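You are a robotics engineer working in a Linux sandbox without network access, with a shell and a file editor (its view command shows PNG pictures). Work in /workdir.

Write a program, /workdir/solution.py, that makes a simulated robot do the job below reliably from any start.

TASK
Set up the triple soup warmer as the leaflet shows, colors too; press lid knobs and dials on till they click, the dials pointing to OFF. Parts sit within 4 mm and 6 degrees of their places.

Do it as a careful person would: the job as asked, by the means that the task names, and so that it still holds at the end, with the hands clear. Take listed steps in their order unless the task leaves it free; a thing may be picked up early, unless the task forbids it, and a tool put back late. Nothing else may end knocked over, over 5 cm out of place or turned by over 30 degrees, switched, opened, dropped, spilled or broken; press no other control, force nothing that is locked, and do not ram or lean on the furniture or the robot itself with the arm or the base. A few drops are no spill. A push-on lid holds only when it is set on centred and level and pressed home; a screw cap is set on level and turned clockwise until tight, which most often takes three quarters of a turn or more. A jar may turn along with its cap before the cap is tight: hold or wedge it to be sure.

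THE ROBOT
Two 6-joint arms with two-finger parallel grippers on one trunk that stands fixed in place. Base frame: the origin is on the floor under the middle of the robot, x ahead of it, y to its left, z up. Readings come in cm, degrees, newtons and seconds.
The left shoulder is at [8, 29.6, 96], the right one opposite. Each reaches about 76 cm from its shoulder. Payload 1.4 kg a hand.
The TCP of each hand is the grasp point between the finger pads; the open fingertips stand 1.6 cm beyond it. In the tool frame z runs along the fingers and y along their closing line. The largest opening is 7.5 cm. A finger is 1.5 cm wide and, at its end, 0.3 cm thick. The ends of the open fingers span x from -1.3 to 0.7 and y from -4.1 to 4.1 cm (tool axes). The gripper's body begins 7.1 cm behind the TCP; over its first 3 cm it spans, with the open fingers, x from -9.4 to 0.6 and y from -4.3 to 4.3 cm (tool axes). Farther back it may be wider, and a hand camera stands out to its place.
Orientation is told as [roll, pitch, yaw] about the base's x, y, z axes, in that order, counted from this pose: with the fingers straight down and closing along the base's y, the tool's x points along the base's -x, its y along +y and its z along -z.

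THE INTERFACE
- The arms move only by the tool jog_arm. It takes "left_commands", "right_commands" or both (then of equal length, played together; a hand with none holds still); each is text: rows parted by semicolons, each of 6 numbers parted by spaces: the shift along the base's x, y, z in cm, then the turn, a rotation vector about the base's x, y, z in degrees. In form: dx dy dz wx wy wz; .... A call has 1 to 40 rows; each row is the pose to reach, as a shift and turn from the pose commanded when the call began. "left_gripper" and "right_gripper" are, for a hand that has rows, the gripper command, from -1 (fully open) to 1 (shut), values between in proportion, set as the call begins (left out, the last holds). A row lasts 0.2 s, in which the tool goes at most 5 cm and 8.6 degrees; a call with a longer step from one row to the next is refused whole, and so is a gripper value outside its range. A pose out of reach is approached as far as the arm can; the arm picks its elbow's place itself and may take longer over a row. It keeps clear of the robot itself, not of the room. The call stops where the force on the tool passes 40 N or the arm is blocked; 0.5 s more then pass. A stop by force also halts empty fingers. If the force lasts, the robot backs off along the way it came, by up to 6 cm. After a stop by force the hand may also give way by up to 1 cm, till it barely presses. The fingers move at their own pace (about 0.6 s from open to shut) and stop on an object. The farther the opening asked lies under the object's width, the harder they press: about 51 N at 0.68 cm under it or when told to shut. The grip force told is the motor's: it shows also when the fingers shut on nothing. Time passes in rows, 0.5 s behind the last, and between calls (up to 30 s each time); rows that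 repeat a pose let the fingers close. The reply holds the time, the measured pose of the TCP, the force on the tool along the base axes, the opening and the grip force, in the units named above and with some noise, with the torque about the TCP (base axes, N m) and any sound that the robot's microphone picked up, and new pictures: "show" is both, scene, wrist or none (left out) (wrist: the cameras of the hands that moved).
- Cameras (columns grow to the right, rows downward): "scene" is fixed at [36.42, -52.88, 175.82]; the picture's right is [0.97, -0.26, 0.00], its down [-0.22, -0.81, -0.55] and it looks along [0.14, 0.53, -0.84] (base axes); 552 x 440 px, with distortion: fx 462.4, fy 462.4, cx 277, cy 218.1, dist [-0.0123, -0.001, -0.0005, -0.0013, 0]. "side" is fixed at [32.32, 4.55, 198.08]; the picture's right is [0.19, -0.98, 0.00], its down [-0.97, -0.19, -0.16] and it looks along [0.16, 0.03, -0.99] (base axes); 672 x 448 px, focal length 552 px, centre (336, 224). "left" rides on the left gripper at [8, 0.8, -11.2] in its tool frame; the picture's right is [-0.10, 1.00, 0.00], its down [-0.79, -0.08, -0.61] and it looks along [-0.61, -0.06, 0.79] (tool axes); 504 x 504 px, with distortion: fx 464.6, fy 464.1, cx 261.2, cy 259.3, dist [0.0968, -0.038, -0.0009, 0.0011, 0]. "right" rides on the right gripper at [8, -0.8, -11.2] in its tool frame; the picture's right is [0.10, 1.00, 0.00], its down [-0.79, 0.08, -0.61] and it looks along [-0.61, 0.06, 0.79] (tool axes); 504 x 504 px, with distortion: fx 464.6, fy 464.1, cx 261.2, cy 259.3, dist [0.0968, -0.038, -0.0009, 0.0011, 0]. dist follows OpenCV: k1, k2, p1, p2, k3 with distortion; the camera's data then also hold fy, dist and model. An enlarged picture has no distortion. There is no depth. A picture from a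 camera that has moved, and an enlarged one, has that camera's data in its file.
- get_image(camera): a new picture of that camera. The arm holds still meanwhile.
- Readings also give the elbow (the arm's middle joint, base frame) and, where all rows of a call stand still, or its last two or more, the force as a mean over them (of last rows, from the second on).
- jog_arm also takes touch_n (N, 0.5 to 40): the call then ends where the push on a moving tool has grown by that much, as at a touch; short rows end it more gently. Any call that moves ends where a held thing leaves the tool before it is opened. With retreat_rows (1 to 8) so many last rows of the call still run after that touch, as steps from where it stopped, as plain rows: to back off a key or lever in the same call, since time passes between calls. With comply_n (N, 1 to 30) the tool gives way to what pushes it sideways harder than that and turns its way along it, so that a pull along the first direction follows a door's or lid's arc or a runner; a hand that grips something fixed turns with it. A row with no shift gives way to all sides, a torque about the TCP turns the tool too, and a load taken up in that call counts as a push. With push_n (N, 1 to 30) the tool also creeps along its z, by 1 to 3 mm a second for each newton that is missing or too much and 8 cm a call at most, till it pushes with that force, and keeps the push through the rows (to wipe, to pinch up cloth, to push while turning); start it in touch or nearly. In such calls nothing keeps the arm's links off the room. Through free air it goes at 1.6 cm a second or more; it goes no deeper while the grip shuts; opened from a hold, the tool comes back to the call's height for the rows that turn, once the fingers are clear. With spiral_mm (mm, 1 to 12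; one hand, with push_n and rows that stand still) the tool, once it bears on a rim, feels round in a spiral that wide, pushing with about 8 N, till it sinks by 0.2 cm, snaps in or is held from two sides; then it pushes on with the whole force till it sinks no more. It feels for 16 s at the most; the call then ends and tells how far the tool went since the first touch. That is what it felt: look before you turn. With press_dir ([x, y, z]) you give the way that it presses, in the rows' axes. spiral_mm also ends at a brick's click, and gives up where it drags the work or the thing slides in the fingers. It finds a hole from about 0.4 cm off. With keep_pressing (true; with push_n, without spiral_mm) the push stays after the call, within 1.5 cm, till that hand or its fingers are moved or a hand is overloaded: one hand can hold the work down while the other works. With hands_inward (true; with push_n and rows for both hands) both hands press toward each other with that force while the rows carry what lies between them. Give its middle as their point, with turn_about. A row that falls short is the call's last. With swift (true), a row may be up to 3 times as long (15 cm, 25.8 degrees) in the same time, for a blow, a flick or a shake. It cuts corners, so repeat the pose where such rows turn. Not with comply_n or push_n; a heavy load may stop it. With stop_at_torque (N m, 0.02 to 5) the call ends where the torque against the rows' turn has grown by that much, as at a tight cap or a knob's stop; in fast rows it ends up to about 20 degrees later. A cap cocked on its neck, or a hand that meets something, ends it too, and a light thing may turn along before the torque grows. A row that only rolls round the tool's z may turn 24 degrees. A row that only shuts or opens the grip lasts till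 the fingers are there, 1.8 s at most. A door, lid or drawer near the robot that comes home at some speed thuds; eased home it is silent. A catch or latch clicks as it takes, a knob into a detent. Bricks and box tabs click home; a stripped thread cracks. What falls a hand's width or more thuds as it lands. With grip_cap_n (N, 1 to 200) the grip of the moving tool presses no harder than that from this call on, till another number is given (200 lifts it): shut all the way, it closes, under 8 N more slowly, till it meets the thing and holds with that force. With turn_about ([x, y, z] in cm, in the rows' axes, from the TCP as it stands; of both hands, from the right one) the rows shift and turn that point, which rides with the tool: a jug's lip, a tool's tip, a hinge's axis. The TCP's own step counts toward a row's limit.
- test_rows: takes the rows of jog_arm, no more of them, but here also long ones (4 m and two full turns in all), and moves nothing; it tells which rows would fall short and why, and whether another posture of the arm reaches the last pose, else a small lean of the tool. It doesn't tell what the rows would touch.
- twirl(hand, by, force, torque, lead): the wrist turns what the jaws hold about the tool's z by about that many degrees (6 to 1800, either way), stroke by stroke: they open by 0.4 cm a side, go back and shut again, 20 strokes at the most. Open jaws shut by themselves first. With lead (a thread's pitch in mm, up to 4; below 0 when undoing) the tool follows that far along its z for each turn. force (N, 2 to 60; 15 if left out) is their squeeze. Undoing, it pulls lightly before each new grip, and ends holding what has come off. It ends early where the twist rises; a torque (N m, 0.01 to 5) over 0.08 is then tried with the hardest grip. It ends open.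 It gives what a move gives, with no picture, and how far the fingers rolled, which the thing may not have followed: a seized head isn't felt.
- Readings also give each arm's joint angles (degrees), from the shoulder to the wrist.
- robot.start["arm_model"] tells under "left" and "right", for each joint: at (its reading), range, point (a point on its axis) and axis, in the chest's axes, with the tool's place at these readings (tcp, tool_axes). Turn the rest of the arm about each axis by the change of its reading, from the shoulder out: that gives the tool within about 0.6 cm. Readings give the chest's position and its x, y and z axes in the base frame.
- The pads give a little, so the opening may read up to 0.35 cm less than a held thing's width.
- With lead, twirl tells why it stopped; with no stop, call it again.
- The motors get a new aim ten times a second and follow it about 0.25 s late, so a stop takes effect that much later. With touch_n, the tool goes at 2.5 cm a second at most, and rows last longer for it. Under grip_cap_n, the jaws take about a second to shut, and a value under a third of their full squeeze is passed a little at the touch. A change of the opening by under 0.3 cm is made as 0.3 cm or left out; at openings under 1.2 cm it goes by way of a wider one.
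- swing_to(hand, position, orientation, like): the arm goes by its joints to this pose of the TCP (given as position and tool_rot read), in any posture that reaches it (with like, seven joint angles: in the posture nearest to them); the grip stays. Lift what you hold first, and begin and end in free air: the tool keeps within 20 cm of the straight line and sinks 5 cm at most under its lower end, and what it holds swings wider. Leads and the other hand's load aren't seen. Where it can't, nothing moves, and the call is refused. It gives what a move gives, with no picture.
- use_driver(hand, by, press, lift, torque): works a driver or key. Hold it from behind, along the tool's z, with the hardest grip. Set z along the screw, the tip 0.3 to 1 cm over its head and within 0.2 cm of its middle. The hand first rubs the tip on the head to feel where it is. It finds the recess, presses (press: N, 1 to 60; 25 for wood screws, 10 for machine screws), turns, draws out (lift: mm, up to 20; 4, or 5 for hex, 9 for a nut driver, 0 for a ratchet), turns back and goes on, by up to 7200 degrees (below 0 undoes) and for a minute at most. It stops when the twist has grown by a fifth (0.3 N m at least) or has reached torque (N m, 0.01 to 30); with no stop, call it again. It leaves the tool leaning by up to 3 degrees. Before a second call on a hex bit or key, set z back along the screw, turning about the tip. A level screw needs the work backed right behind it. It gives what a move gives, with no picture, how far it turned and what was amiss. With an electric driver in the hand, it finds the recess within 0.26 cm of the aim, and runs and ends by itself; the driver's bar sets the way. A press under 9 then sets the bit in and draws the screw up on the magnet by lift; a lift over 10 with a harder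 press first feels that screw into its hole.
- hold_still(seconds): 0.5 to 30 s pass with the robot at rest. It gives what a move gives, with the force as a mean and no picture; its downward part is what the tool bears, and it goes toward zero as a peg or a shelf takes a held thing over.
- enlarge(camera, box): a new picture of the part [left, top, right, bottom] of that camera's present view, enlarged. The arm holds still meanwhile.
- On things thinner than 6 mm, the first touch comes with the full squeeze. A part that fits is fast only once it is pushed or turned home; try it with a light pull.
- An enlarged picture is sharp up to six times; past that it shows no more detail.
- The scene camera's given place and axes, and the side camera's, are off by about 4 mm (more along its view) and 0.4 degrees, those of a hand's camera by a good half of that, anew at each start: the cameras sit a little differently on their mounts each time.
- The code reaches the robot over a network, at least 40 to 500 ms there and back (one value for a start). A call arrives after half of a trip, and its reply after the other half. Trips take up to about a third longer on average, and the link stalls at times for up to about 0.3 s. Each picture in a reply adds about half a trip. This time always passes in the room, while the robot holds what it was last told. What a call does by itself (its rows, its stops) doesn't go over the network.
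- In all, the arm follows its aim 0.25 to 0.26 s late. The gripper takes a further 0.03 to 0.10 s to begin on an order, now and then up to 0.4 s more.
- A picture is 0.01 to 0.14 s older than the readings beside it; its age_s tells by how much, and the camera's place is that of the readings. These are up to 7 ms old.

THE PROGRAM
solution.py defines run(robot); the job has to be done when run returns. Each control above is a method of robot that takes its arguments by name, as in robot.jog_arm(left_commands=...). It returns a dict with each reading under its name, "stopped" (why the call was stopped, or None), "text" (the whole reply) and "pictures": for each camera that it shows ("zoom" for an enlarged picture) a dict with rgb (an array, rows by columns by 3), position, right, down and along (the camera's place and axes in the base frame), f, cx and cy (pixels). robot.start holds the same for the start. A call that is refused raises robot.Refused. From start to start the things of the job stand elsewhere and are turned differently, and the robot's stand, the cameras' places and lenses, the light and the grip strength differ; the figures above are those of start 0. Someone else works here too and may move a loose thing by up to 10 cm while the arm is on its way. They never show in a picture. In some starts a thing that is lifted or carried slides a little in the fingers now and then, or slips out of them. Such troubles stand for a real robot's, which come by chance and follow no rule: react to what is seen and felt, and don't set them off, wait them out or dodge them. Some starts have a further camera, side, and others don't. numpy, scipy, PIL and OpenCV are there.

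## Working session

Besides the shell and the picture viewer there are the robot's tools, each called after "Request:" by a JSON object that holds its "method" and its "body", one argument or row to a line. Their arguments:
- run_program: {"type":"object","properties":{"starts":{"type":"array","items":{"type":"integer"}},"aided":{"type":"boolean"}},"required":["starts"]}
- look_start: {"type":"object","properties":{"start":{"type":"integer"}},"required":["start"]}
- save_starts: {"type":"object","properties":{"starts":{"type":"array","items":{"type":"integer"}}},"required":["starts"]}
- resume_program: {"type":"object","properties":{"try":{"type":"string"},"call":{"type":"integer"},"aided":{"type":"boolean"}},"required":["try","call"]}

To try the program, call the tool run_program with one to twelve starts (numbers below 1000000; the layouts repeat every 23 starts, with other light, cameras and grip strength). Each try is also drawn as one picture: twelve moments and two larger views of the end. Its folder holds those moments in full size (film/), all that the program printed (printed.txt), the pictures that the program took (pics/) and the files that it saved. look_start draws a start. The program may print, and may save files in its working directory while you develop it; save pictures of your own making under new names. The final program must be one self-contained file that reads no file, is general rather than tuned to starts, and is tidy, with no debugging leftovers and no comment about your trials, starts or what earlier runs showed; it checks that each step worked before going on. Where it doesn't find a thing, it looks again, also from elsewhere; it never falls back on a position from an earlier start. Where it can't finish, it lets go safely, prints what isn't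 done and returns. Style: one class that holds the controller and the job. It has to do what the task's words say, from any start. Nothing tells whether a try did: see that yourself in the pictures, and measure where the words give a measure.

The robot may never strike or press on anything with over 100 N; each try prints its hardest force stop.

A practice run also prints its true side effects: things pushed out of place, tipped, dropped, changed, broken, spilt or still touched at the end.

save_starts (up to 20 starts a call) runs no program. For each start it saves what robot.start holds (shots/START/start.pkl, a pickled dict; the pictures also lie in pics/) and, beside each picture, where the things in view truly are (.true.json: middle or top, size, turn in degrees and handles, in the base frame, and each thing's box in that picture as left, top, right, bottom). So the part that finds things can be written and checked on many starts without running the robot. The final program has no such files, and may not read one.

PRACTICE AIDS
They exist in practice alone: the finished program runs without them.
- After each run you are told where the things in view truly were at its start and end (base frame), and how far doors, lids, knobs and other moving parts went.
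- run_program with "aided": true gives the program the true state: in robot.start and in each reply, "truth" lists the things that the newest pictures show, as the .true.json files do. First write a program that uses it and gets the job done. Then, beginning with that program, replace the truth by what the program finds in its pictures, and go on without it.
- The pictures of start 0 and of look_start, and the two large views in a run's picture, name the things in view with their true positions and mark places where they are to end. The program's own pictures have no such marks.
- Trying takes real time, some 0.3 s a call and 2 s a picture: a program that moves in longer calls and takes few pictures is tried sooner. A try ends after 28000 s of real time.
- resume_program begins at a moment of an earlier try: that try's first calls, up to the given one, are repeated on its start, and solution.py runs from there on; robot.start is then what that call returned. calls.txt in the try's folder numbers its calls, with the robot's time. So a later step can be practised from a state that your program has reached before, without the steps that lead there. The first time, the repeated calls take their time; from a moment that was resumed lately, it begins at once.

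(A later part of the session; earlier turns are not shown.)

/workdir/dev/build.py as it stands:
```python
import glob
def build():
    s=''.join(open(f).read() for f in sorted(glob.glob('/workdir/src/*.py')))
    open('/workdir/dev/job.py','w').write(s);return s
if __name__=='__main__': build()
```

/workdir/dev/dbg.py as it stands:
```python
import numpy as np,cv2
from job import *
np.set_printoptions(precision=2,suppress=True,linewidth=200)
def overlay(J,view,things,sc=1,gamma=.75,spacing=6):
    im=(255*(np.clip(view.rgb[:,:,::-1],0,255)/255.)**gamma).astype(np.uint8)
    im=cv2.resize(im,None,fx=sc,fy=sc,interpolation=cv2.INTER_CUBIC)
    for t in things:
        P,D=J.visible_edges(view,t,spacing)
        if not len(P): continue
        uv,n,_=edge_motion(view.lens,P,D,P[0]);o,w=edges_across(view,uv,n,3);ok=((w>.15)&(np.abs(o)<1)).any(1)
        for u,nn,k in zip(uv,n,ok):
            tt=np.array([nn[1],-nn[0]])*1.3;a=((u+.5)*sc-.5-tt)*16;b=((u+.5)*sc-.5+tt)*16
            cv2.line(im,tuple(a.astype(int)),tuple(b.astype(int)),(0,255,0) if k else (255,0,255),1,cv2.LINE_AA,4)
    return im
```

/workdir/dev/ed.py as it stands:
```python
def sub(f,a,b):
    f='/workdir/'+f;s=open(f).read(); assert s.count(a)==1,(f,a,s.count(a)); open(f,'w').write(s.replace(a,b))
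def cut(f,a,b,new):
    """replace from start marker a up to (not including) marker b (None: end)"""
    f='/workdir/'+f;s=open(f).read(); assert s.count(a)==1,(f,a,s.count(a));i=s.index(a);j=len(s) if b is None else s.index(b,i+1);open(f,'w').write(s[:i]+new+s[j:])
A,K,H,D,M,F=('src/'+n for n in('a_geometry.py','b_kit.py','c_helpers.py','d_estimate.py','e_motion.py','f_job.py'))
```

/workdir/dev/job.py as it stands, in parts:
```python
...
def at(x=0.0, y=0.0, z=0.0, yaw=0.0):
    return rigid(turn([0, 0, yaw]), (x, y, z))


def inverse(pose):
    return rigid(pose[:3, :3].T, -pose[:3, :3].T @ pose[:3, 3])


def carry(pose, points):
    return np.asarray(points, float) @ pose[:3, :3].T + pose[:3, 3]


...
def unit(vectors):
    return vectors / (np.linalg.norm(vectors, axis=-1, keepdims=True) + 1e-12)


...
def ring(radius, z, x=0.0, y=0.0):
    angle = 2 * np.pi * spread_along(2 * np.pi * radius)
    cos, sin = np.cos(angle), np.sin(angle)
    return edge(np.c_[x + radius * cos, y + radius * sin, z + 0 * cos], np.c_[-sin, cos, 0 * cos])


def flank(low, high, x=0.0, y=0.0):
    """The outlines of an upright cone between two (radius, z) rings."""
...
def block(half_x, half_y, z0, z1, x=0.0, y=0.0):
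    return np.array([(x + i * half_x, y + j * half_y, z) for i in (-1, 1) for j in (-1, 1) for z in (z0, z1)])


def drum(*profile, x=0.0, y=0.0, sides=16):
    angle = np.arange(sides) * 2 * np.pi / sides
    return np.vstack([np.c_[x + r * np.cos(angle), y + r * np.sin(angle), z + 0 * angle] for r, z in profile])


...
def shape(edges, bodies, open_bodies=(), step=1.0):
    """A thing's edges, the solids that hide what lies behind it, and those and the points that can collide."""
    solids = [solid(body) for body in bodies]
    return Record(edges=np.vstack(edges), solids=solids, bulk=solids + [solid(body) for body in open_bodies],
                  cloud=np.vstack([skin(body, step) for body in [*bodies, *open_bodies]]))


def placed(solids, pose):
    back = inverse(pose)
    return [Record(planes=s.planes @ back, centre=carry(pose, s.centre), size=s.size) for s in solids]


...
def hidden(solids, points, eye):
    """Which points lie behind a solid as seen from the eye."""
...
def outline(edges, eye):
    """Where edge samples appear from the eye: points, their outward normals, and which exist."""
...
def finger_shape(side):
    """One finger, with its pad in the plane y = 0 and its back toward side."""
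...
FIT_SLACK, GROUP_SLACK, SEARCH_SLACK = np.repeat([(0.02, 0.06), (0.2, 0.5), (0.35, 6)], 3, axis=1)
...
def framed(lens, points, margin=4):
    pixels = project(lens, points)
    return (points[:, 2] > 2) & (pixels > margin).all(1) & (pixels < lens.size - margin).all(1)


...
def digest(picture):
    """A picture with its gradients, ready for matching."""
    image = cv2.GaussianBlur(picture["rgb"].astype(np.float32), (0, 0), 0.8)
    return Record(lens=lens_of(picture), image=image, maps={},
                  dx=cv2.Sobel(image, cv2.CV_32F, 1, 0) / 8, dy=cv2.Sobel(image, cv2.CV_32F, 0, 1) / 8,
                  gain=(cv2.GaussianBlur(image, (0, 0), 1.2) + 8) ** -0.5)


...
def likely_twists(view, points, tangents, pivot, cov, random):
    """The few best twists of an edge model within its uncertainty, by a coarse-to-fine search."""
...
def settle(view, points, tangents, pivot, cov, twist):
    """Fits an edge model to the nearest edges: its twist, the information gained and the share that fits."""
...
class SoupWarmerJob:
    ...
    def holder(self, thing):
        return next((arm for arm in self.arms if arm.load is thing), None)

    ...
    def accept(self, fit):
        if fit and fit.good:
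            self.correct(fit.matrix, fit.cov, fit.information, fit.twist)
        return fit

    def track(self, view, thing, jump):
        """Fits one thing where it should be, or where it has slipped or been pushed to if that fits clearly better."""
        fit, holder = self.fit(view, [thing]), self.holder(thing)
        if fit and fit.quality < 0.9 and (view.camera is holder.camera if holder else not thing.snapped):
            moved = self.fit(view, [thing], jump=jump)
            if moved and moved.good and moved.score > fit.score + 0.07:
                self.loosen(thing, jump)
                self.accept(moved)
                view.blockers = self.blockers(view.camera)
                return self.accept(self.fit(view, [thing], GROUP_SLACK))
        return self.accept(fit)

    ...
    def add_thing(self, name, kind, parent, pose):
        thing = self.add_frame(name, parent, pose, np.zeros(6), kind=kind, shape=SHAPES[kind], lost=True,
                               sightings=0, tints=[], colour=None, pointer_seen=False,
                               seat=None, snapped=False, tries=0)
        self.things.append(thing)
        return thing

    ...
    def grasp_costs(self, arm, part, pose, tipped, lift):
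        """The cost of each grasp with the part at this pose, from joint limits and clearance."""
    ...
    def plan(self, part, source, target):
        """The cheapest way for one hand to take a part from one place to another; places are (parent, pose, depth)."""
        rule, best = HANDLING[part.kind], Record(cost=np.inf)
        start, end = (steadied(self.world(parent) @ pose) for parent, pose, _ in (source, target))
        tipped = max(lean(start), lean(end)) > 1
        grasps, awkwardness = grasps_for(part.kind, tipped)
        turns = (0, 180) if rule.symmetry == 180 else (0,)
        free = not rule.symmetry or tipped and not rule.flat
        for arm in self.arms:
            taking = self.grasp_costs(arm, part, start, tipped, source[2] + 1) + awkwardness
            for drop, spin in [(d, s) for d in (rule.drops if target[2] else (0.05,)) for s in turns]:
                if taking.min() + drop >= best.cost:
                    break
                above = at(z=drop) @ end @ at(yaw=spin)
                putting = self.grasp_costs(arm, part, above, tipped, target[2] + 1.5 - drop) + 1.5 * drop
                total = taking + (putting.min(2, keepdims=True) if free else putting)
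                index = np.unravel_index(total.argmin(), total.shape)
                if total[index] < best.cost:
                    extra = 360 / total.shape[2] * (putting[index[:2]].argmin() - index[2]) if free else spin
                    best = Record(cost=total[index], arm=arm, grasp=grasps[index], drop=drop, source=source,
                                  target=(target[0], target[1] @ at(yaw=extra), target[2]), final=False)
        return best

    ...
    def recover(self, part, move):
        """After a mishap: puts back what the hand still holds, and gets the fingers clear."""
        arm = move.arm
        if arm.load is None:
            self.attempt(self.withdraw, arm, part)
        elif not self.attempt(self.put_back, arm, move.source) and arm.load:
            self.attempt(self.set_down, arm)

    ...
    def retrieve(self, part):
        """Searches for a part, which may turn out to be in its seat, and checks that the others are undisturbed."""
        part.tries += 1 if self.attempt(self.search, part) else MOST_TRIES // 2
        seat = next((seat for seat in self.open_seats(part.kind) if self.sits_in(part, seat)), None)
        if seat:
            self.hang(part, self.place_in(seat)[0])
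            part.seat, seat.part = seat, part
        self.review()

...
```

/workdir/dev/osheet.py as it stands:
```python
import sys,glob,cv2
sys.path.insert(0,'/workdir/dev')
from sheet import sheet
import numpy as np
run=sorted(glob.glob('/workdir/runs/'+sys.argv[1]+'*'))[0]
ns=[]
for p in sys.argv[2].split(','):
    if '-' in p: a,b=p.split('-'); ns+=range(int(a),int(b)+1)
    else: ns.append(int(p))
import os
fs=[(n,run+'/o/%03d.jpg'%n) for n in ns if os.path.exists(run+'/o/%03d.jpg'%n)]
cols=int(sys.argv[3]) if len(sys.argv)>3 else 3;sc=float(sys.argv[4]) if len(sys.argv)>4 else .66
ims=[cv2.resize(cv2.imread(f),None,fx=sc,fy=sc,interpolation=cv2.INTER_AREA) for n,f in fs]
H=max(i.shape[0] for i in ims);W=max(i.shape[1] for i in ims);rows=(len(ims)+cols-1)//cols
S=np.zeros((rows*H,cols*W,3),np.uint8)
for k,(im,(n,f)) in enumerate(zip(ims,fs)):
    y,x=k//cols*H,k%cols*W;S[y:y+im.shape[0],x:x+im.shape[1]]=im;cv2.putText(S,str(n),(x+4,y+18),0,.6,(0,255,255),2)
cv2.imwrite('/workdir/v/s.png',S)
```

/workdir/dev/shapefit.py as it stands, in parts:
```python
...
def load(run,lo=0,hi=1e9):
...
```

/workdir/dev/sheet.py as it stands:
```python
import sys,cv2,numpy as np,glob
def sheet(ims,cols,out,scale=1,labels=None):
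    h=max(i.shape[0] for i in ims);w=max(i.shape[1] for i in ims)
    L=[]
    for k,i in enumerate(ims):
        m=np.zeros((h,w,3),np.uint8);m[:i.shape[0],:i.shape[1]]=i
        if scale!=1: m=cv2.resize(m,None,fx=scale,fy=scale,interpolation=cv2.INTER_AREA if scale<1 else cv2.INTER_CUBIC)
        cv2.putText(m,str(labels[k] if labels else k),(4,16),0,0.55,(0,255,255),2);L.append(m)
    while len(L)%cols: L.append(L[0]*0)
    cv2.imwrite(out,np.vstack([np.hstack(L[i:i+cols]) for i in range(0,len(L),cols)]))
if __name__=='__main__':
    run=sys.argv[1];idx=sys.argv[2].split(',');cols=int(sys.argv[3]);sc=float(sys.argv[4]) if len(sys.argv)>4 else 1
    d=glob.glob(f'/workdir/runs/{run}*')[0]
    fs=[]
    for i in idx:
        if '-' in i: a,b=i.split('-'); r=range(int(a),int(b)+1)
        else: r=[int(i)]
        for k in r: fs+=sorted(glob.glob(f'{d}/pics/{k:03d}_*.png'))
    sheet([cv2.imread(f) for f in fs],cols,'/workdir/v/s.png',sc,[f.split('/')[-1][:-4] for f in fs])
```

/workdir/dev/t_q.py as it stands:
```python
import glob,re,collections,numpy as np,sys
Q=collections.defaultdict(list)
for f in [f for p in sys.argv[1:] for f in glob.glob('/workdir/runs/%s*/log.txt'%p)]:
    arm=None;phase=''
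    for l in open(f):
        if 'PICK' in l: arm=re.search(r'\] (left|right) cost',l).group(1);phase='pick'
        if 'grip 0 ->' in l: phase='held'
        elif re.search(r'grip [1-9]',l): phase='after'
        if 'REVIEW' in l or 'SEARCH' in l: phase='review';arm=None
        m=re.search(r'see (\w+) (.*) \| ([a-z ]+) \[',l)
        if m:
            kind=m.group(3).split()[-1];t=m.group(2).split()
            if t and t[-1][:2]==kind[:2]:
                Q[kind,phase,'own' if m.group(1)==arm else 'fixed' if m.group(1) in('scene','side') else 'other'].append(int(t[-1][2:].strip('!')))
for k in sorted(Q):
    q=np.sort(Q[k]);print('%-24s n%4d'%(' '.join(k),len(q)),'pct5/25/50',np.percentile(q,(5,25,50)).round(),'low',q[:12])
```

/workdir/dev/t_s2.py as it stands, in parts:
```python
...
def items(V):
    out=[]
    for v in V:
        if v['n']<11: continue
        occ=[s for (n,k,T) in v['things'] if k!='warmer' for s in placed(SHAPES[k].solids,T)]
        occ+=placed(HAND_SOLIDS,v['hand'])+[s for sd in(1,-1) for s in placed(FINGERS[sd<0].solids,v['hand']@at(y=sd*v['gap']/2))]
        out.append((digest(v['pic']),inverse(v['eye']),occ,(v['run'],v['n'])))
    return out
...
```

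```bash
cd /workdir; cp -r src src_v5; cat > dev/t_lid.py <<'E'
import sys
sys.path.insert(0,'/workdir/dev')
from shapefit import *
def lid(dome,skirt=False,inner=True):
    e=[ring(5.2, 0.975), ring(5.2, 0.73), ring(0.895, 2.83), ring(0.895, 1.85),flank((0.895, 1.85), (0.895, 2.83)), flank((0.38, 2.83), (0.38, 3.85))]
    if inner: e+=[ring(4.09, 1.08)]
    if skirt: e+=[ring(skirt,0.0)]
    return shape(e,[drum((5.2, 0.73), (5.2, 0.975), sides=24), drum((0.895, 1.85), (0.895, 2.83)),block(0.25, 0.25, 2.83, 4)]+([drum(*dome)] if dome else []))
M={'old':lid(None),'dome':lid(((4.0,1.08),(2,1.6))),'dome2':lid(((4.0,1.08),(2,1.75))),'dome3':lid(((4.0,1.08),(3,1.5),(1.5,1.78))),'dome+skirt':lid(((4.0,1.08),(2,1.7)),4.4)}
rows=[]
for run in sys.argv[1:]:
  for d in sorted(glob.glob('/workdir/runs/%s*'%run)):
    V=load(d.split('/')[-1])
    for v in V:
        if v['cam'] not in('left','right'): continue
        for j,(n,k,T) in enumerate(v['things']):
            if k!='lid': continue
            H=inverse(v['hand'])@T
            if np.linalg.norm(carry(H,(0,0,2.3))-PAD)>1.2 or v['held']=='knob': continue
            view=digest(v['pic']);B=inverse(T)
            occ=[s for jj,(n,k,TT) in enumerate(v['things']) if jj!=j for s in placed(SHAPES[k].solids,B@TT)]
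            occ+=placed(HAND_SOLIDS,B@v['hand'])+[s for sd in(1,-1) for s in placed(finger_shape(sd).solids,B@v['hand']@at(y=sd*v['gap']/2))]
            S=inverse(v['eye'])@T;eye=inverse(S)[:3,3];el=np.degrees(np.arctan2(eye[2]-1,np.hypot(*eye[:2])));q=[]
            for name,sh in M.items():
                P,N,f=outline(sh.edges,eye);L=carry(S,P)
                kk=np.flatnonzero((sh.edges[:,9]<f*SAMPLE_STEP*view.lens.focal[0]/np.maximum(L[:,2],2)/3.5)&framed(view.lens,L))
                kk=kk[~hidden(sh.solids+occ,P[kk],eye)];kk=kk[::len(kk)//500+1]
                D=unit(sh.edges[kk,3:6]-sh.edges[kk,7:8]*N[kk])@S[:3,:3].T
                cov=np.diag(np.square([.06]*3+[.6]*3));pv=L[kk].mean(0)
                fit=max((settle(view,L[kk],D,pv,cov,t) for t in likely_twists(view,L[kk],D,pv,cov,np.random.default_rng(0))),key=lambda f:f.score)
                q.append(fit.quality)
            rows.append([el]+q)
            if q[0]<.47: print(d[-8:],v['n'],v['held'],'el %.0f'%el,np.round(q,2))
R=np.array(rows);print(list(M))
for lo,hi in((-20,5),(5,10),(10,15),(15,25),(25,40),(40,90)):
    m=(R[:,0]>=lo)&(R[:,0]<hi)
    if m.any(): print(lo,hi,m.sum(),'mean',R[m,1:].mean(0).round(2),'min',R[m,1:].min(0).round(2))
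E
cd dev; time python3 t_lid.py 030 2>&1 | tail -50
```

```text
start100 362 None el 3 [0.39 0.55 0.55 0.55 0.34]
start100 366 lid el 2 [0.41 0.57 0.58 0.57 0.44]
start100 370 lid el 3 [0.44 0.57 0.57 0.57 0.39]
start100 373 lid el 3 [0.47 0.56 0.56 0.57 0.39]
start101 300 lid el 9 [0.47 0.6  0.63 0.64 0.49]
start101 302 lid el 9 [0.45 0.57 0.57 0.58 0.42]
start101 315 None el 4 [0.45 0.55 0.57 0.57 0.42]
start101 318 lid el 4 [0.4  0.51 0.52 0.52 0.37]
start101 320 lid el 4 [0.4  0.52 0.53 0.53 0.37]
start101 324 lid el 4 [0.44 0.54 0.55 0.55 0.39]
start101 327 lid el 4 [0.4  0.51 0.52 0.51 0.37]
start101 329 lid el 4 [0.39 0.51 0.52 0.52 0.38]
start101 358 None el 3 [0.39 0.49 0.5  0.51 0.34]
start101 385 None el 4 [0.38 0.53 0.54 0.55 0.4 ]
start101 412 None el 4 [0.35 0.48 0.5  0.5  0.35]
start102 330 lid el 8 [0.47 0.57 0.58 0.59 0.44]
start102 333 lid el 8 [0.47 0.58 0.6  0.61 0.48]
start102 350 lid el 5 [0.46 0.58 0.59 0.59 0.44]
start103 337 None el 4 [0.46 0.57 0.58 0.59 0.44]
start104 326 None el 7 [0.4  0.57 0.61 0.6  0.48]
start105 373 lid el 9 [0.46 0.59 0.6  0.6  0.45]
start106 314 lid el 9 [0.43 0.57 0.59 0.58 0.48]
start106 328 None el 5 [0.46 0.6  0.61 0.61 0.45]
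start106 335 lid el 4 [0.47 0.58 0.58 0.58 0.47]
start107 380 None el 5 [0.46 0.59 0.59 0.59 0.45]
start107 389 lid el 5 [0.45 0.58 0.6  0.6  0.47]
_start96 349 lid el 8 [0.46 0.61 0.63 0.63 0.53]
_start96 369 lid el 5 [0.45 0.57 0.58 0.58 0.43]
_start97 340 None el 5 [0.44 0.58 0.59 0.59 0.44]
_start97 344 lid el 4 [0.46 0.62 0.62 0.62 0.47]
_start97 347 lid el 4 [0.46 0.61 0.61 0.61 0.49]
_start98 336 None el 7 [0.39 0.59 0.6  0.6  0.46]
_start98 339 lid el 7 [0.4  0.53 0.55 0.56 0.41]
_start99 378 lid el 4 [0.44 0.57 0.57 0.57 0.45]
_start99 381 lid el 4 [0.44 0.64 0.64 0.63 0.45]
['old', 'dome', 'dome2', 'dome3', 'dome+skirt']
-20 5 31 mean [0.45 0.57 0.58 0.58 0.43] min [0.35 0.48 0.5  0.5  0.34]
5 10 48 mean [0.49 0.59 0.61 0.61 0.48] min [0.39 0.53 0.55 0.56 0.41]
10 15 12 mean [0.57 0.61 0.64 0.65 0.52] min [0.53 0.59 0.62 0.62 0.47]
15 25 44 mean [0.72 0.72 0.72 0.72 0.64] min [0.59 0.59 0.64 0.65 0.49]
25 40 68 mean [0.78 0.78 0.78 0.78 0.74] min [0.66 0.66 0.66 0.66 0.62]
40 90 4 mean [0.87 0.87 0.87 0.87 0.87] min [0.85 0.85 0.85 0.85 0.85]
real	1m28.649s
user	1m22.482s
sys	0m6.378s
```

```bash
cd /workdir; python3 dev/t_q.py 030 | grep -E "rest|marker|cup"; grep -n "PICK rest" -A7 runs/030_start96*/log.txt | cut -c1-170 | head -40
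```

```text
cup after fixed          n   1 pct5/25/50 [62. 62. 62.] low [62]
cup after other          n  12 pct5/25/50 [49. 71. 76.] low [39 57 71 71 73 76 76 80 84 84 85 88]
cup after own            n  12 pct5/25/50 [75. 83. 89.] low [74 75 79 84 88 88 90 90 90 93 94 96]
cup held fixed           n   3 pct5/25/50 [70. 70. 71.] low [70 71 71]
cup held other           n  21 pct5/25/50 [59. 67. 69.] low [32 59 62 65 66 67 67 67 68 69 69 69]
cup held own             n  38 pct5/25/50 [79. 84. 89.] low [76 78 79 81 82 83 83 84 84 84 85 85]
cup pick own             n  24 pct5/25/50 [68. 78. 83.] low [66 67 75 75 76 78 78 79 80 80 81 83]
cup review fixed         n   2 pct5/25/50 [70. 73. 77.] low [69 85]
cup review other         n   4 pct5/25/50 [65. 69. 75.] low [64 71 79 84]
marker after other       n  36 pct5/25/50 [78. 84. 88.] low [74 77 78 78 80 81 81 82 83 84 85 85]
marker after own         n  36 pct5/25/50 [88. 91. 92.] low [82 88 88 89 89 89 90 90 90 91 91 91]
marker held fixed        n   1 pct5/25/50 [48. 48. 48.] low [48]
marker held other        n  10 pct5/25/50 [41. 57. 70.] low [29 55 55 63 69 71 81 82 83 89]
marker held own          n 111 pct5/25/50 [72. 82. 88.] low [70 71 71 72 72 72 72 74 75 75 75 76]
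marker pick own          n  72 pct5/25/50 [87. 93. 95.] low [76 78 82 87 87 87 87 87 88 88 89 90]
rest after fixed         n  21 pct5/25/50 [52. 60. 70.] low [50 52 54 56 58 60 61 63 65 68 70 71]
rest after other         n  28 pct5/25/50 [42. 55. 60.] low [37 41 44 47 53 54 54 55 55 56 56 57]
rest after own           n  36 pct5/25/50 [36. 42. 50.] low [31 32 38 38 39 40 42 42 42 42 42 43]
rest held fixed          n  57 pct5/25/50 [50. 60. 69.] low [34 47 48 50 52 53 55 55 56 57 57 58]
rest held other          n  78 pct5/25/50 [62. 65. 69.] low [51 59 59 59 62 62 62 63 63 63 63 63]
rest held own            n 115 pct5/25/50 [47. 53. 57.] low [43 43 44 46 46 47 47 47 48 48 48 48]
rest pick fixed          n  10 pct5/25/50 [54. 63. 68.] low [50 59 62 67 67 70 72 74 75 76]
rest pick other          n  38 pct5/25/50 [44. 56. 60.] low [39 44 44 47 51 51 53 54 54 56 56 56]
rest pick own            n  72 pct5/25/50 [24. 31. 37.] low [20 22 23 23 25 25 26 26 27 27 27 27]
146:162 t308 PICK rest [44.56 34.20 74.80 | -0.0 0.0 0.2] left cost 1.7 tilt 54 az 0->2 drop 0.1 to [71.04 31.91 85.96] final lean 0->0
147-164 t316   see left re62 wa86 cr61 ma33! di77 ma49 re27! | rest [0.01 17.55 0.80 | -0.0 0.0 -0.1] sd[0.04 0.05 0.02]
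148-165 t316   see scene re68 re70 wa85 ma90 di90 ra70 re76 | rest [0.02 17.55 0.80 | -0.1 0.0 -0.1] sd[0.03 0.04 0.02]
149-165 t316   steer 0 [ 0.11  0.18  0.14  0.11 -0.4   0.37] -> [ 0.11  0.18  0.14  0.11 -0.4   0.37]
150-167 t320   see left wa63 re48 ra46 cr53 ma89 ma52 re38! | rest [0.00 17.54 0.80 | -0.1 0.0 -0.1] sd[0.03 0.04 0.02]
151-168 t320   see right re60 re57 cu81 ra57 wa78 ma95 re61 | rest [0.01 17.54 0.80 | -0.0 0.0 -0.1] sd[0.03 0.04 0.02]
152-169 t323   steer 1 [ 0.12  0.1   0.01  0.36 -0.49 -0.34] -> [ 0.04 -0.09  0.14  0.05 -0.54 -0.87]
153-170 t325   grip 0 -> 4.17
--
170:188 t348 PICK rest [44.61 20.18 74.83 | -0.1 0.1 0.3] left cost 2.5 tilt 58 az 0->2 drop 0.1 to [71.6  18.42 85.89] final lean 0->0
171-190 t357   see left wa81 re38! re68 ma50 di55 di78 re43 | rest [-0.02 3.53 0.83 | -0.1 0.1 0.1] sd[0.02 0.02 0.01]
172-190 t357   steer 0 [-0.12 -0.03  0.02 -0.24 -0.14 -0.52] -> [-0.12 -0.03  0.02 -0.24 -0.14 -0.52]
173-192 t360   see left wa71 re40! ra53 re30! ma87 ma94 re35! | rest [-0.02 3.52 0.83 | -0.1 0.1 0.1] sd[0.02 0.02 0.01]
174-193 t360   see right ra47 wa76 ma93 di92 ma93 re74 re64 | rest [-0.03 3.53 0.83 | -0.1 0.1 0.0] sd[0.02 0.02 0.01]
175-196 t365   steer 3 [ 0.29  0.01  0.05 -0.23 -0.72  0.01] -> [ 0.14 -0.04  0.06 -0.51 -0.7  -0.13]
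176-197 t367   grip 0 -> 4.14
177-199 t369   see left wa81 re63 re57 di54 ma88 ma71 re59 | rest [5.51 -0.05 4.07 | -0.8 -123.0 -0.6] sd[0.11 0.04 0.05] inhand [5.51 -0.05 4.07 | -0.8 -123.0 -0.6]
--
195:216 t390 PICK rest [44.60 27.20 74.82 | 0.1 0.0 0.3] left cost 5.5 tilt 62 az -18->-16 drop 0.1 to [71.58  5.22 85.82] final lean 0->0
196-218 t399   see left wa73 re59 re70 ma56 di49 ma79 re31! | rest [-0.00 10.55 0.81 | 0.1 -0.0 0.0] sd[0.02 0.02 0.01]
197-219 t399   see right ra57 wa82 cu87 di91 ma97 cr77 re63 | rest [-0.00 10.55 0.80 | 0.1 -0.0 0.0] sd[0.02 0.02 0.01]
198-219 t399   steer 0 [ 0.21  0.18  0.12  0.1  -0.53  0.02] -> [ 0.21  0.18  0.12  0.1  -0.53  0.02]
199-221 t403   see left wa72 ra53 re74 re49 ma82 di62 re39! | rest [0.00 10.55 0.80 | 0.1 -0.0 0.0] sd[0.02 0.02 0.01]
200-222 t403   see right ra55 wa80 cu87 di90 ma97 cr67 re69 | rest [0.00 10.55 0.80 | 0.1 -0.0 -0.0] sd[0.02 0.02 0.01]
201-224 t407   steer 2 [ 0.16 -0.01  0.06 -0.08 -0.67  0.03] -> [-0.15  0.05 -0.09  0.27  0.06  0.  ]
202-225 t409   grip 0 -> 4.34
```

```bash
cd /workdir; ls runs/030_start96*/o | sed -n 1,3p; python3 dev/osheet.py 030_start96 163-167 2 1.0; ls -la v/s.png; ls runs/030_start96*/pics | sed -n 95,105p
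```

```text
003.jpg
003.pkl
005.jpg
-rw-r--r-- 1 agent agent 2295356 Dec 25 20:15 v/s.png
155_left.json
155_left.png
157_left.json
157_left.png
159_left.json
159_left.png
168_left.json
168_left.png
169_zoom.json
169_zoom.png
172_left.json
```

View /workdir/v/s.png

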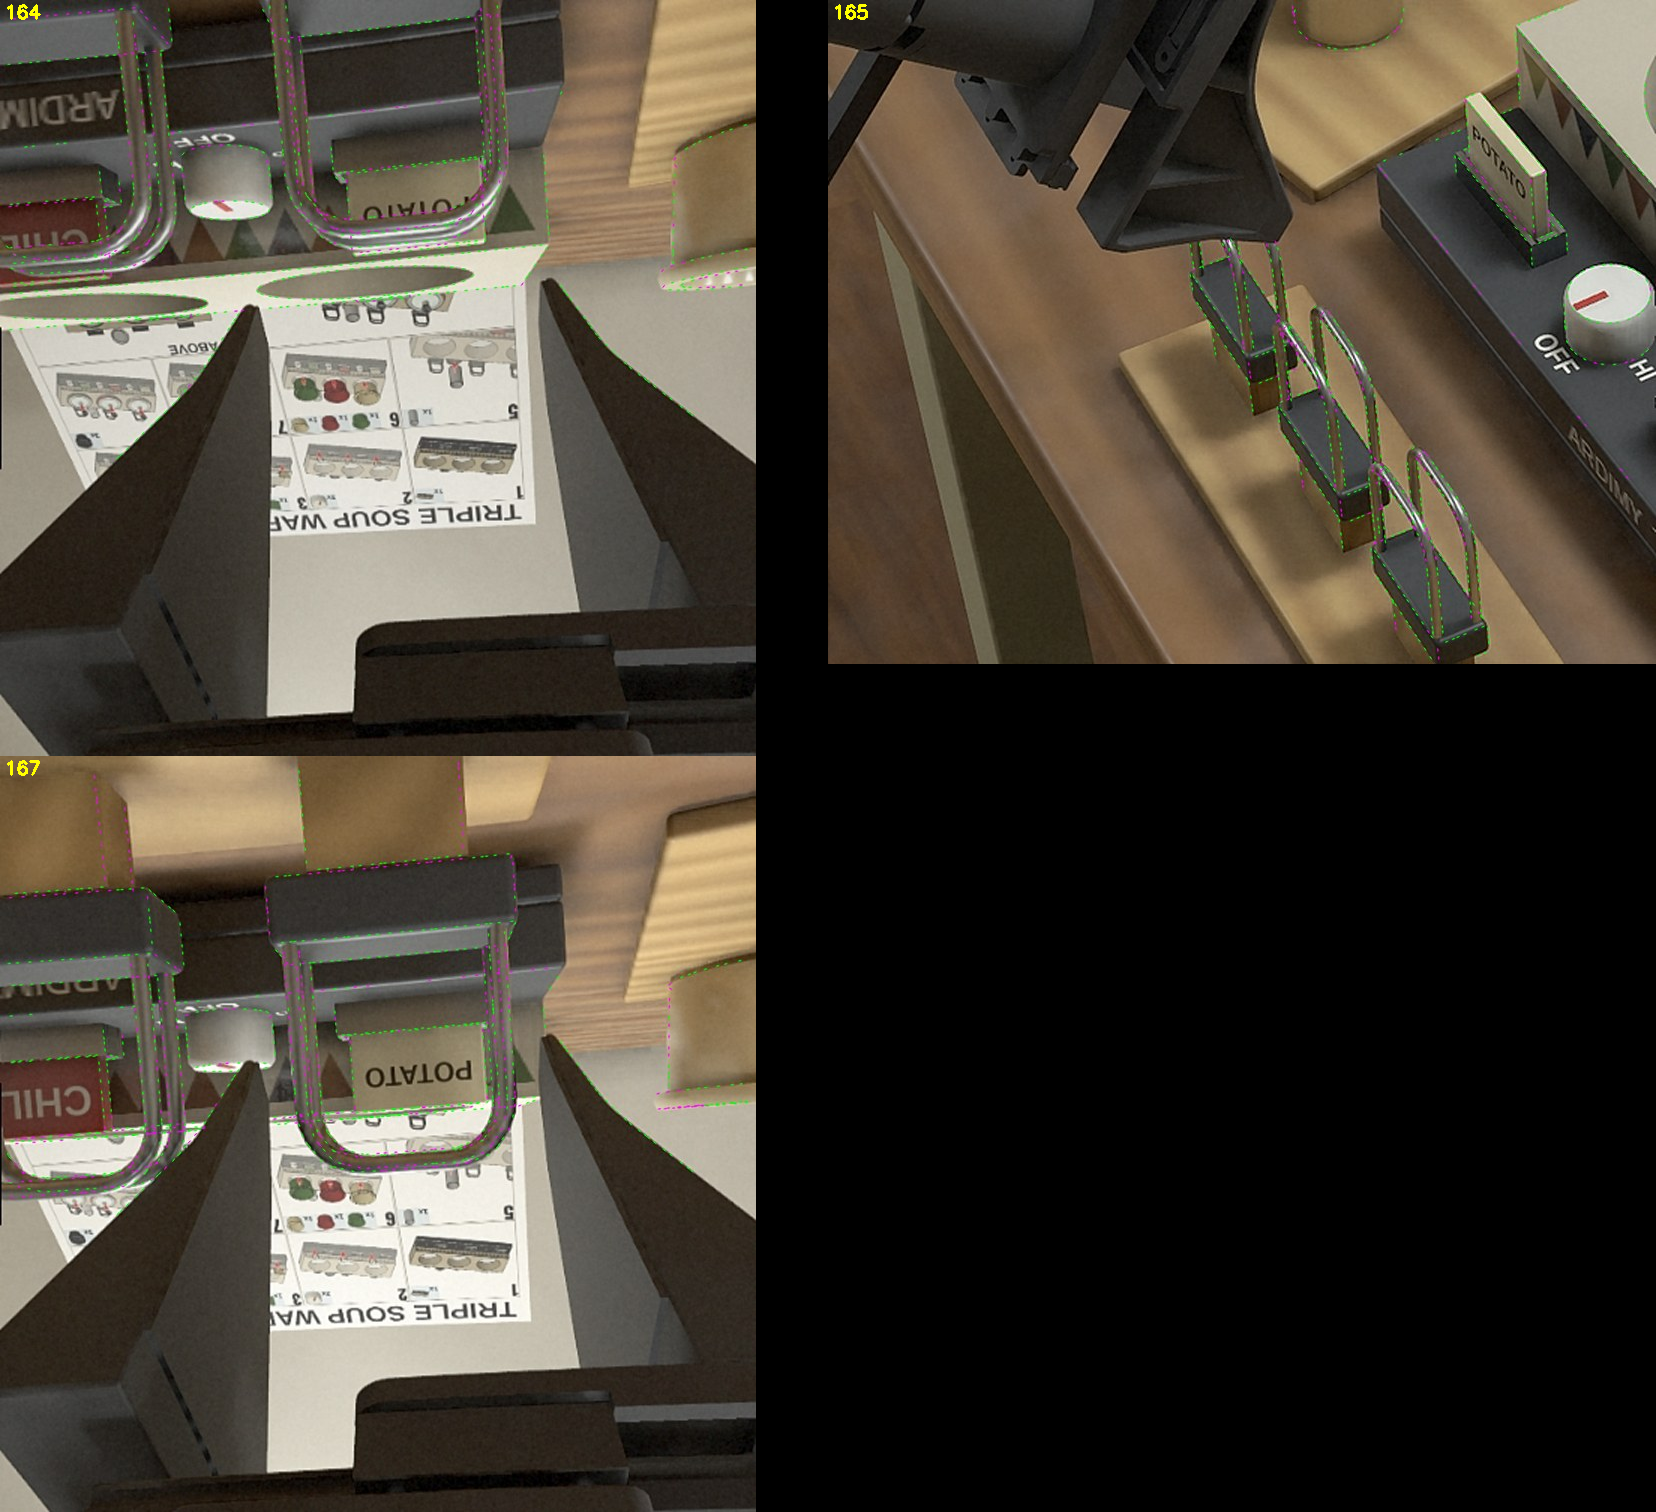

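```bash
cd /workdir/dev; python3 - <<'E'
from ed import *
sub(K,"""                 [drum((5.2, 0.73), (5.2, 0.975), sides=24), drum((0.895, 1.85), (0.895, 2.83)),
                  block(0.25, 0.25, 2.83, 4)], [drum((4.4, 0), (4.1, 1.1), (1, 1.8))])""",
"""                 [drum((5.2, 0.73), (5.2, 0.975), sides=24), drum((4, 1.08), (2, 1.75)),
                  drum((0.895, 1.85), (0.895, 2.83)), block(0.25, 0.25, 2.83, 4)], [drum((4.4, 0), (4.1, 1.1))])""")
sub(D,"""        fit, holder = self.fit(view, [thing]), self.holder(thing)
""","""        fit, holder = self.fit(view, [thing], needed=0.3), self.holder(thing)
""")
sub(D,"""            moved = self.fit(view, [thing], jump=jump)
""","""            moved = self.fit(view, [thing], jump=jump, needed=0.3 if fit.good else 0.4)
""")
sub(D,"""                return self.accept(self.fit(view, [thing], GROUP_SLACK))
""","""                return self.accept(self.fit(view, [thing], GROUP_SLACK, needed=0.3))
""")
sub(F,"""                               seat=None, snapped=False, tries=0)""","""                               seat=None, snapped=False, tries=0, failures=[])""")
sub(F,"""            taking = self.grasp_costs(arm, part, start, tipped, source[2] + 1) + awkwardness
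""","""            taking = self.grasp_costs(arm, part, start, tipped, source[2] + 1) + awkwardness
            for failed in part.failures:
                taking = taking + 2.5 * (failed.arm is arm) * (grasps[..., :3, 2] @ start[:3, :3].T @ failed.way > 0.985)
""")
sub(F,"""                    best = Record(cost=total[index], arm=arm, grasp=grasps[index], drop=drop, source=source,
                                  target=(target[0], target[1] @ at(yaw=extra), target[2]), final=False)""",
"""                    best = Record(cost=total[index], arm=arm, grasp=grasps[index], way=(start @ grasps[index])[:3, 2],
                                  drop=drop, source=source, target=(target[0], target[1] @ at(yaw=extra), target[2]),
                                  final=False)""")
sub(F,'''        """The cheapest way for one hand to take a part from one place to another; places are (parent, pose, depth)."""
''','''        """The cheapest way for one hand to take a part from one place to another; places are (parent, pose, depth).

        Grasps like those that went wrong on this part cost more.
        """
''')
sub(F,"""        part.tries += 1
        self.recover(part, move)
""","""        part.tries += 1
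        part.failures.append(move)
        self.recover(part, move)
""")
E
cd /workdir; python3 dev/build.py; awk 'length>120{print FILENAME": "FNR}' dev/job.py; cat dev/t_plan.py | head -50
```

```text
dev/job.py: 1461
"""Kinematic dry run of the whole plan on the saved layouts."""
import sys,pickle,json,time,glob;sys.path.insert(0,'/workdir/dev')

from dbg import *
def truth(st):
    T={}
    for f in sorted(glob.glob(f'/workdir/shots/{st}/pics/*.true.json')):
        for t in json.load(open(f))['things']: T[t['name'],tuple(t['centre'])]=t
    return list(T.values())
class Sim(SoupWarmerJob):
    rows=0;quiet=False
    def send(s,arm,aims,**o):
        s.rows+=len(aims);arm.aim=aims[-1];s.set_read(arm,forward(arm.side,s.goal if s.goal is not None else arm.q));s.goal=None
        g=o.get(arm.name+'_gripper')
        if g is not None:
            arm.gap=(1-g)*3.75 if g<1 else s.width
            for f,side in zip(arm.fingers,(1,-1)): f.pose=at(y=side*arm.gap/2)
    def glide(s,arm,legs,*a,**o):
        s.goal=np.atleast_2d(legs[-1])[-1] if len(legs) else arm.q;super().glide(arm,legs,*a,**o);arm.slack=np.zeros(6)
    def look(s,*a,**k): return [True]
    def press(s,arm,pose): arm.load.snapped=True
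    def review(s): pass
    def name_colours(s,p): pass
    def pick(s,part,m):
        s.width=HANDLING[part.kind].width;G=steadied(s.world(part))@m.grasp;az=lambda T:np.degrees(np.arctan2(-T[0,1],T[1,1]));P=s.world(m.target[0])@m.target[1]@m.grasp
        s.out.append('%s%s%s%.0f/%.0f'%(part.kind[:2],'' if m.final else '*',m.arm.name[0].upper(),np.degrees(np.arccos(-G[2,2])),m.cost)+('' if m.drop<.25 else 'd%.1f'%m.drop));super().pick(part,m)
    def survey(s): s.park(*s.arms)
def make(st,cls=Sim,seed=0):
    d=pickle.load(open(f'/workdir/shots/{st}/start.pkl','rb'));J=cls(Record(start=d,Refused=KeyError));J.goal=None;J.out=[];T=truth(st);rng=np.random.default_rng(st+100*seed)
    for a in J.arms: a.flange.learnt=rng.normal(size=6)*[.3,.5,.8,2.5,1,3]+[0,1,0,0,0,0];J.set_read(a,a.read)
    J.cov*=0
    get=lambda w:[t for t in T if w in t['name']]
    P=lambda t,z:at(*t['centre'][:2],z,t['yaw']+90)
    for name,(kind,beside,parts) in BOARDS.items():
        if name=='warmer': pose=P(get('warmer')[0],74)@at(.32)
        elif name=='crock tray': pose=P(get('cup')[0],74)@at(7.2,6.8)
        elif name=='rack':
            m=get('marker');pose=at(*np.mean([t['centre'][:2] for t in m],0),74,m[0]['yaw']+90)@at(0,10.5)
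        else:
            m=get('crock lid');pose=at(*np.mean([t['centre'][:2] for t in m],0),74,m[0]['yaw']+90)@at(-2.4,6.8/3)
        b=J.add_thing(name,kind,None,pose);b.lost=False;J.boards[name]=b
        for k,x,y in parts:
            p=J.add_thing(k,k,b,at(x,y,TRAY,rng.uniform(-70,70) if k=='dial' else 0));p.lost=False;p.home=b,p.pose;p.pointer_seen=True;p.tints=[0]
            if k in COLOURED:
                t=min([t for t in get(k) if 'lid' not in t['name']],key=lambda t:np.linalg.norm(t['centre'][:2]-J.world(p)[:2,3]));n=t['name']
                p.colour='cream' if 'cream' in n or 'potato' in n else 'red' if 'red' in n or 'chili' in n else 'green'
    return J
if __name__=='__main__':
    for st in eval(sys.argv[1]):
        t0=time.time()
```

```bash
cd /workdir/dev; python3 - <<'E'
from ed import *
sub(F,"""            for failed in part.failures:
                taking = taking + 2.5 * (failed.arm is arm) * (grasps[..., :3, 2] @ start[:3, :3].T @ failed.way > 0.985)
""","""            for way in (move.way for move in part.failures if move.arm is arm):
                taking += 2.5 * (grasps[..., :3, 2] @ start[:3, :3].T @ way > 0.985)
""")
E
cd /workdir; python3 dev/build.py; awk 'length>120{print FILENAME": "FNR}' dev/job.py; time python3 dev/t_plan.py "[4,9]"; cat dev/mk.sh; cat dev/rep.sh
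```

```text
The warmer is set up.
4 diL28/4 diR36/5 diL38/7 maL18/1 maL30/2 maL28/3 reL54/2 reL60/2 reL64/6d0.6 cuL62/7d1.2 crL40/2 crL56/3 crL64/4 liR56/4 liL60/6 li*R38/0 liL42/1 knL40/1 knL46/2 knL52/3 rows 2113 41s
The warmer is set up.
9 diL30/3 diR38/5 diL36/7 maL20/1 maL28/2 maL36/2 reL54/2 reL58/2 reL62/5 cuL60/6d0.7 crL38/2 crL42/2 crL58/3 liR56/4 liL60/6 li*R38/0 liL40/1 knL38/1 knL46/1 knL50/2 rows 2125 38s
#!/bin/bash
# usage: mk.sh "resume='009*/ck_20.pkl',stop='marker'"
cd /workdir && python3 dev/build.py && cat > solution.py <<F
import sys
sys.path.insert(0,'/workdir/dev')
import devrun
def run(robot): devrun.main(robot,$1)
F
python3 -c "import sys;sys.path.insert(0,'dev');import devrun"
#!/bin/bash
# summary of a batch
for d in /workdir/runs/$1*; do echo "== $(basename $d) $(grep 'END real' $d/log.txt | cut -d' ' -f1-7) misses: $(awk '/PICK/{k=$4; if($5!~/^\[/)k=$5} /lower False/{printf "%s ",k}' $d/log.txt) worst: $(grep FINAL $d/log.txt | sort -k4 -n | tail -1 | cut -d' ' -f2-4)"
grep -v "  see \|steer\| t[0-9]* SEATED \|PICK\|CHECKP\|lower\|push\|grip [0-9]\|heard: snap\|TEXT.*blocked\|board\|FINAL\|END real\|^warmer\|is set up" $d/log.txt | cut -c1-150 | head -${2:-14}; done
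real	1m19.994s
user	2m21.148s
sys	0m5.967s
```

```bash
cd /workdir; dev/mk.sh "noside=True"; cat solution.py
```

```text
import sys
sys.path.insert(0,'/workdir/dev')
import devrun
def run(robot): devrun.main(robot,noside=True)
```

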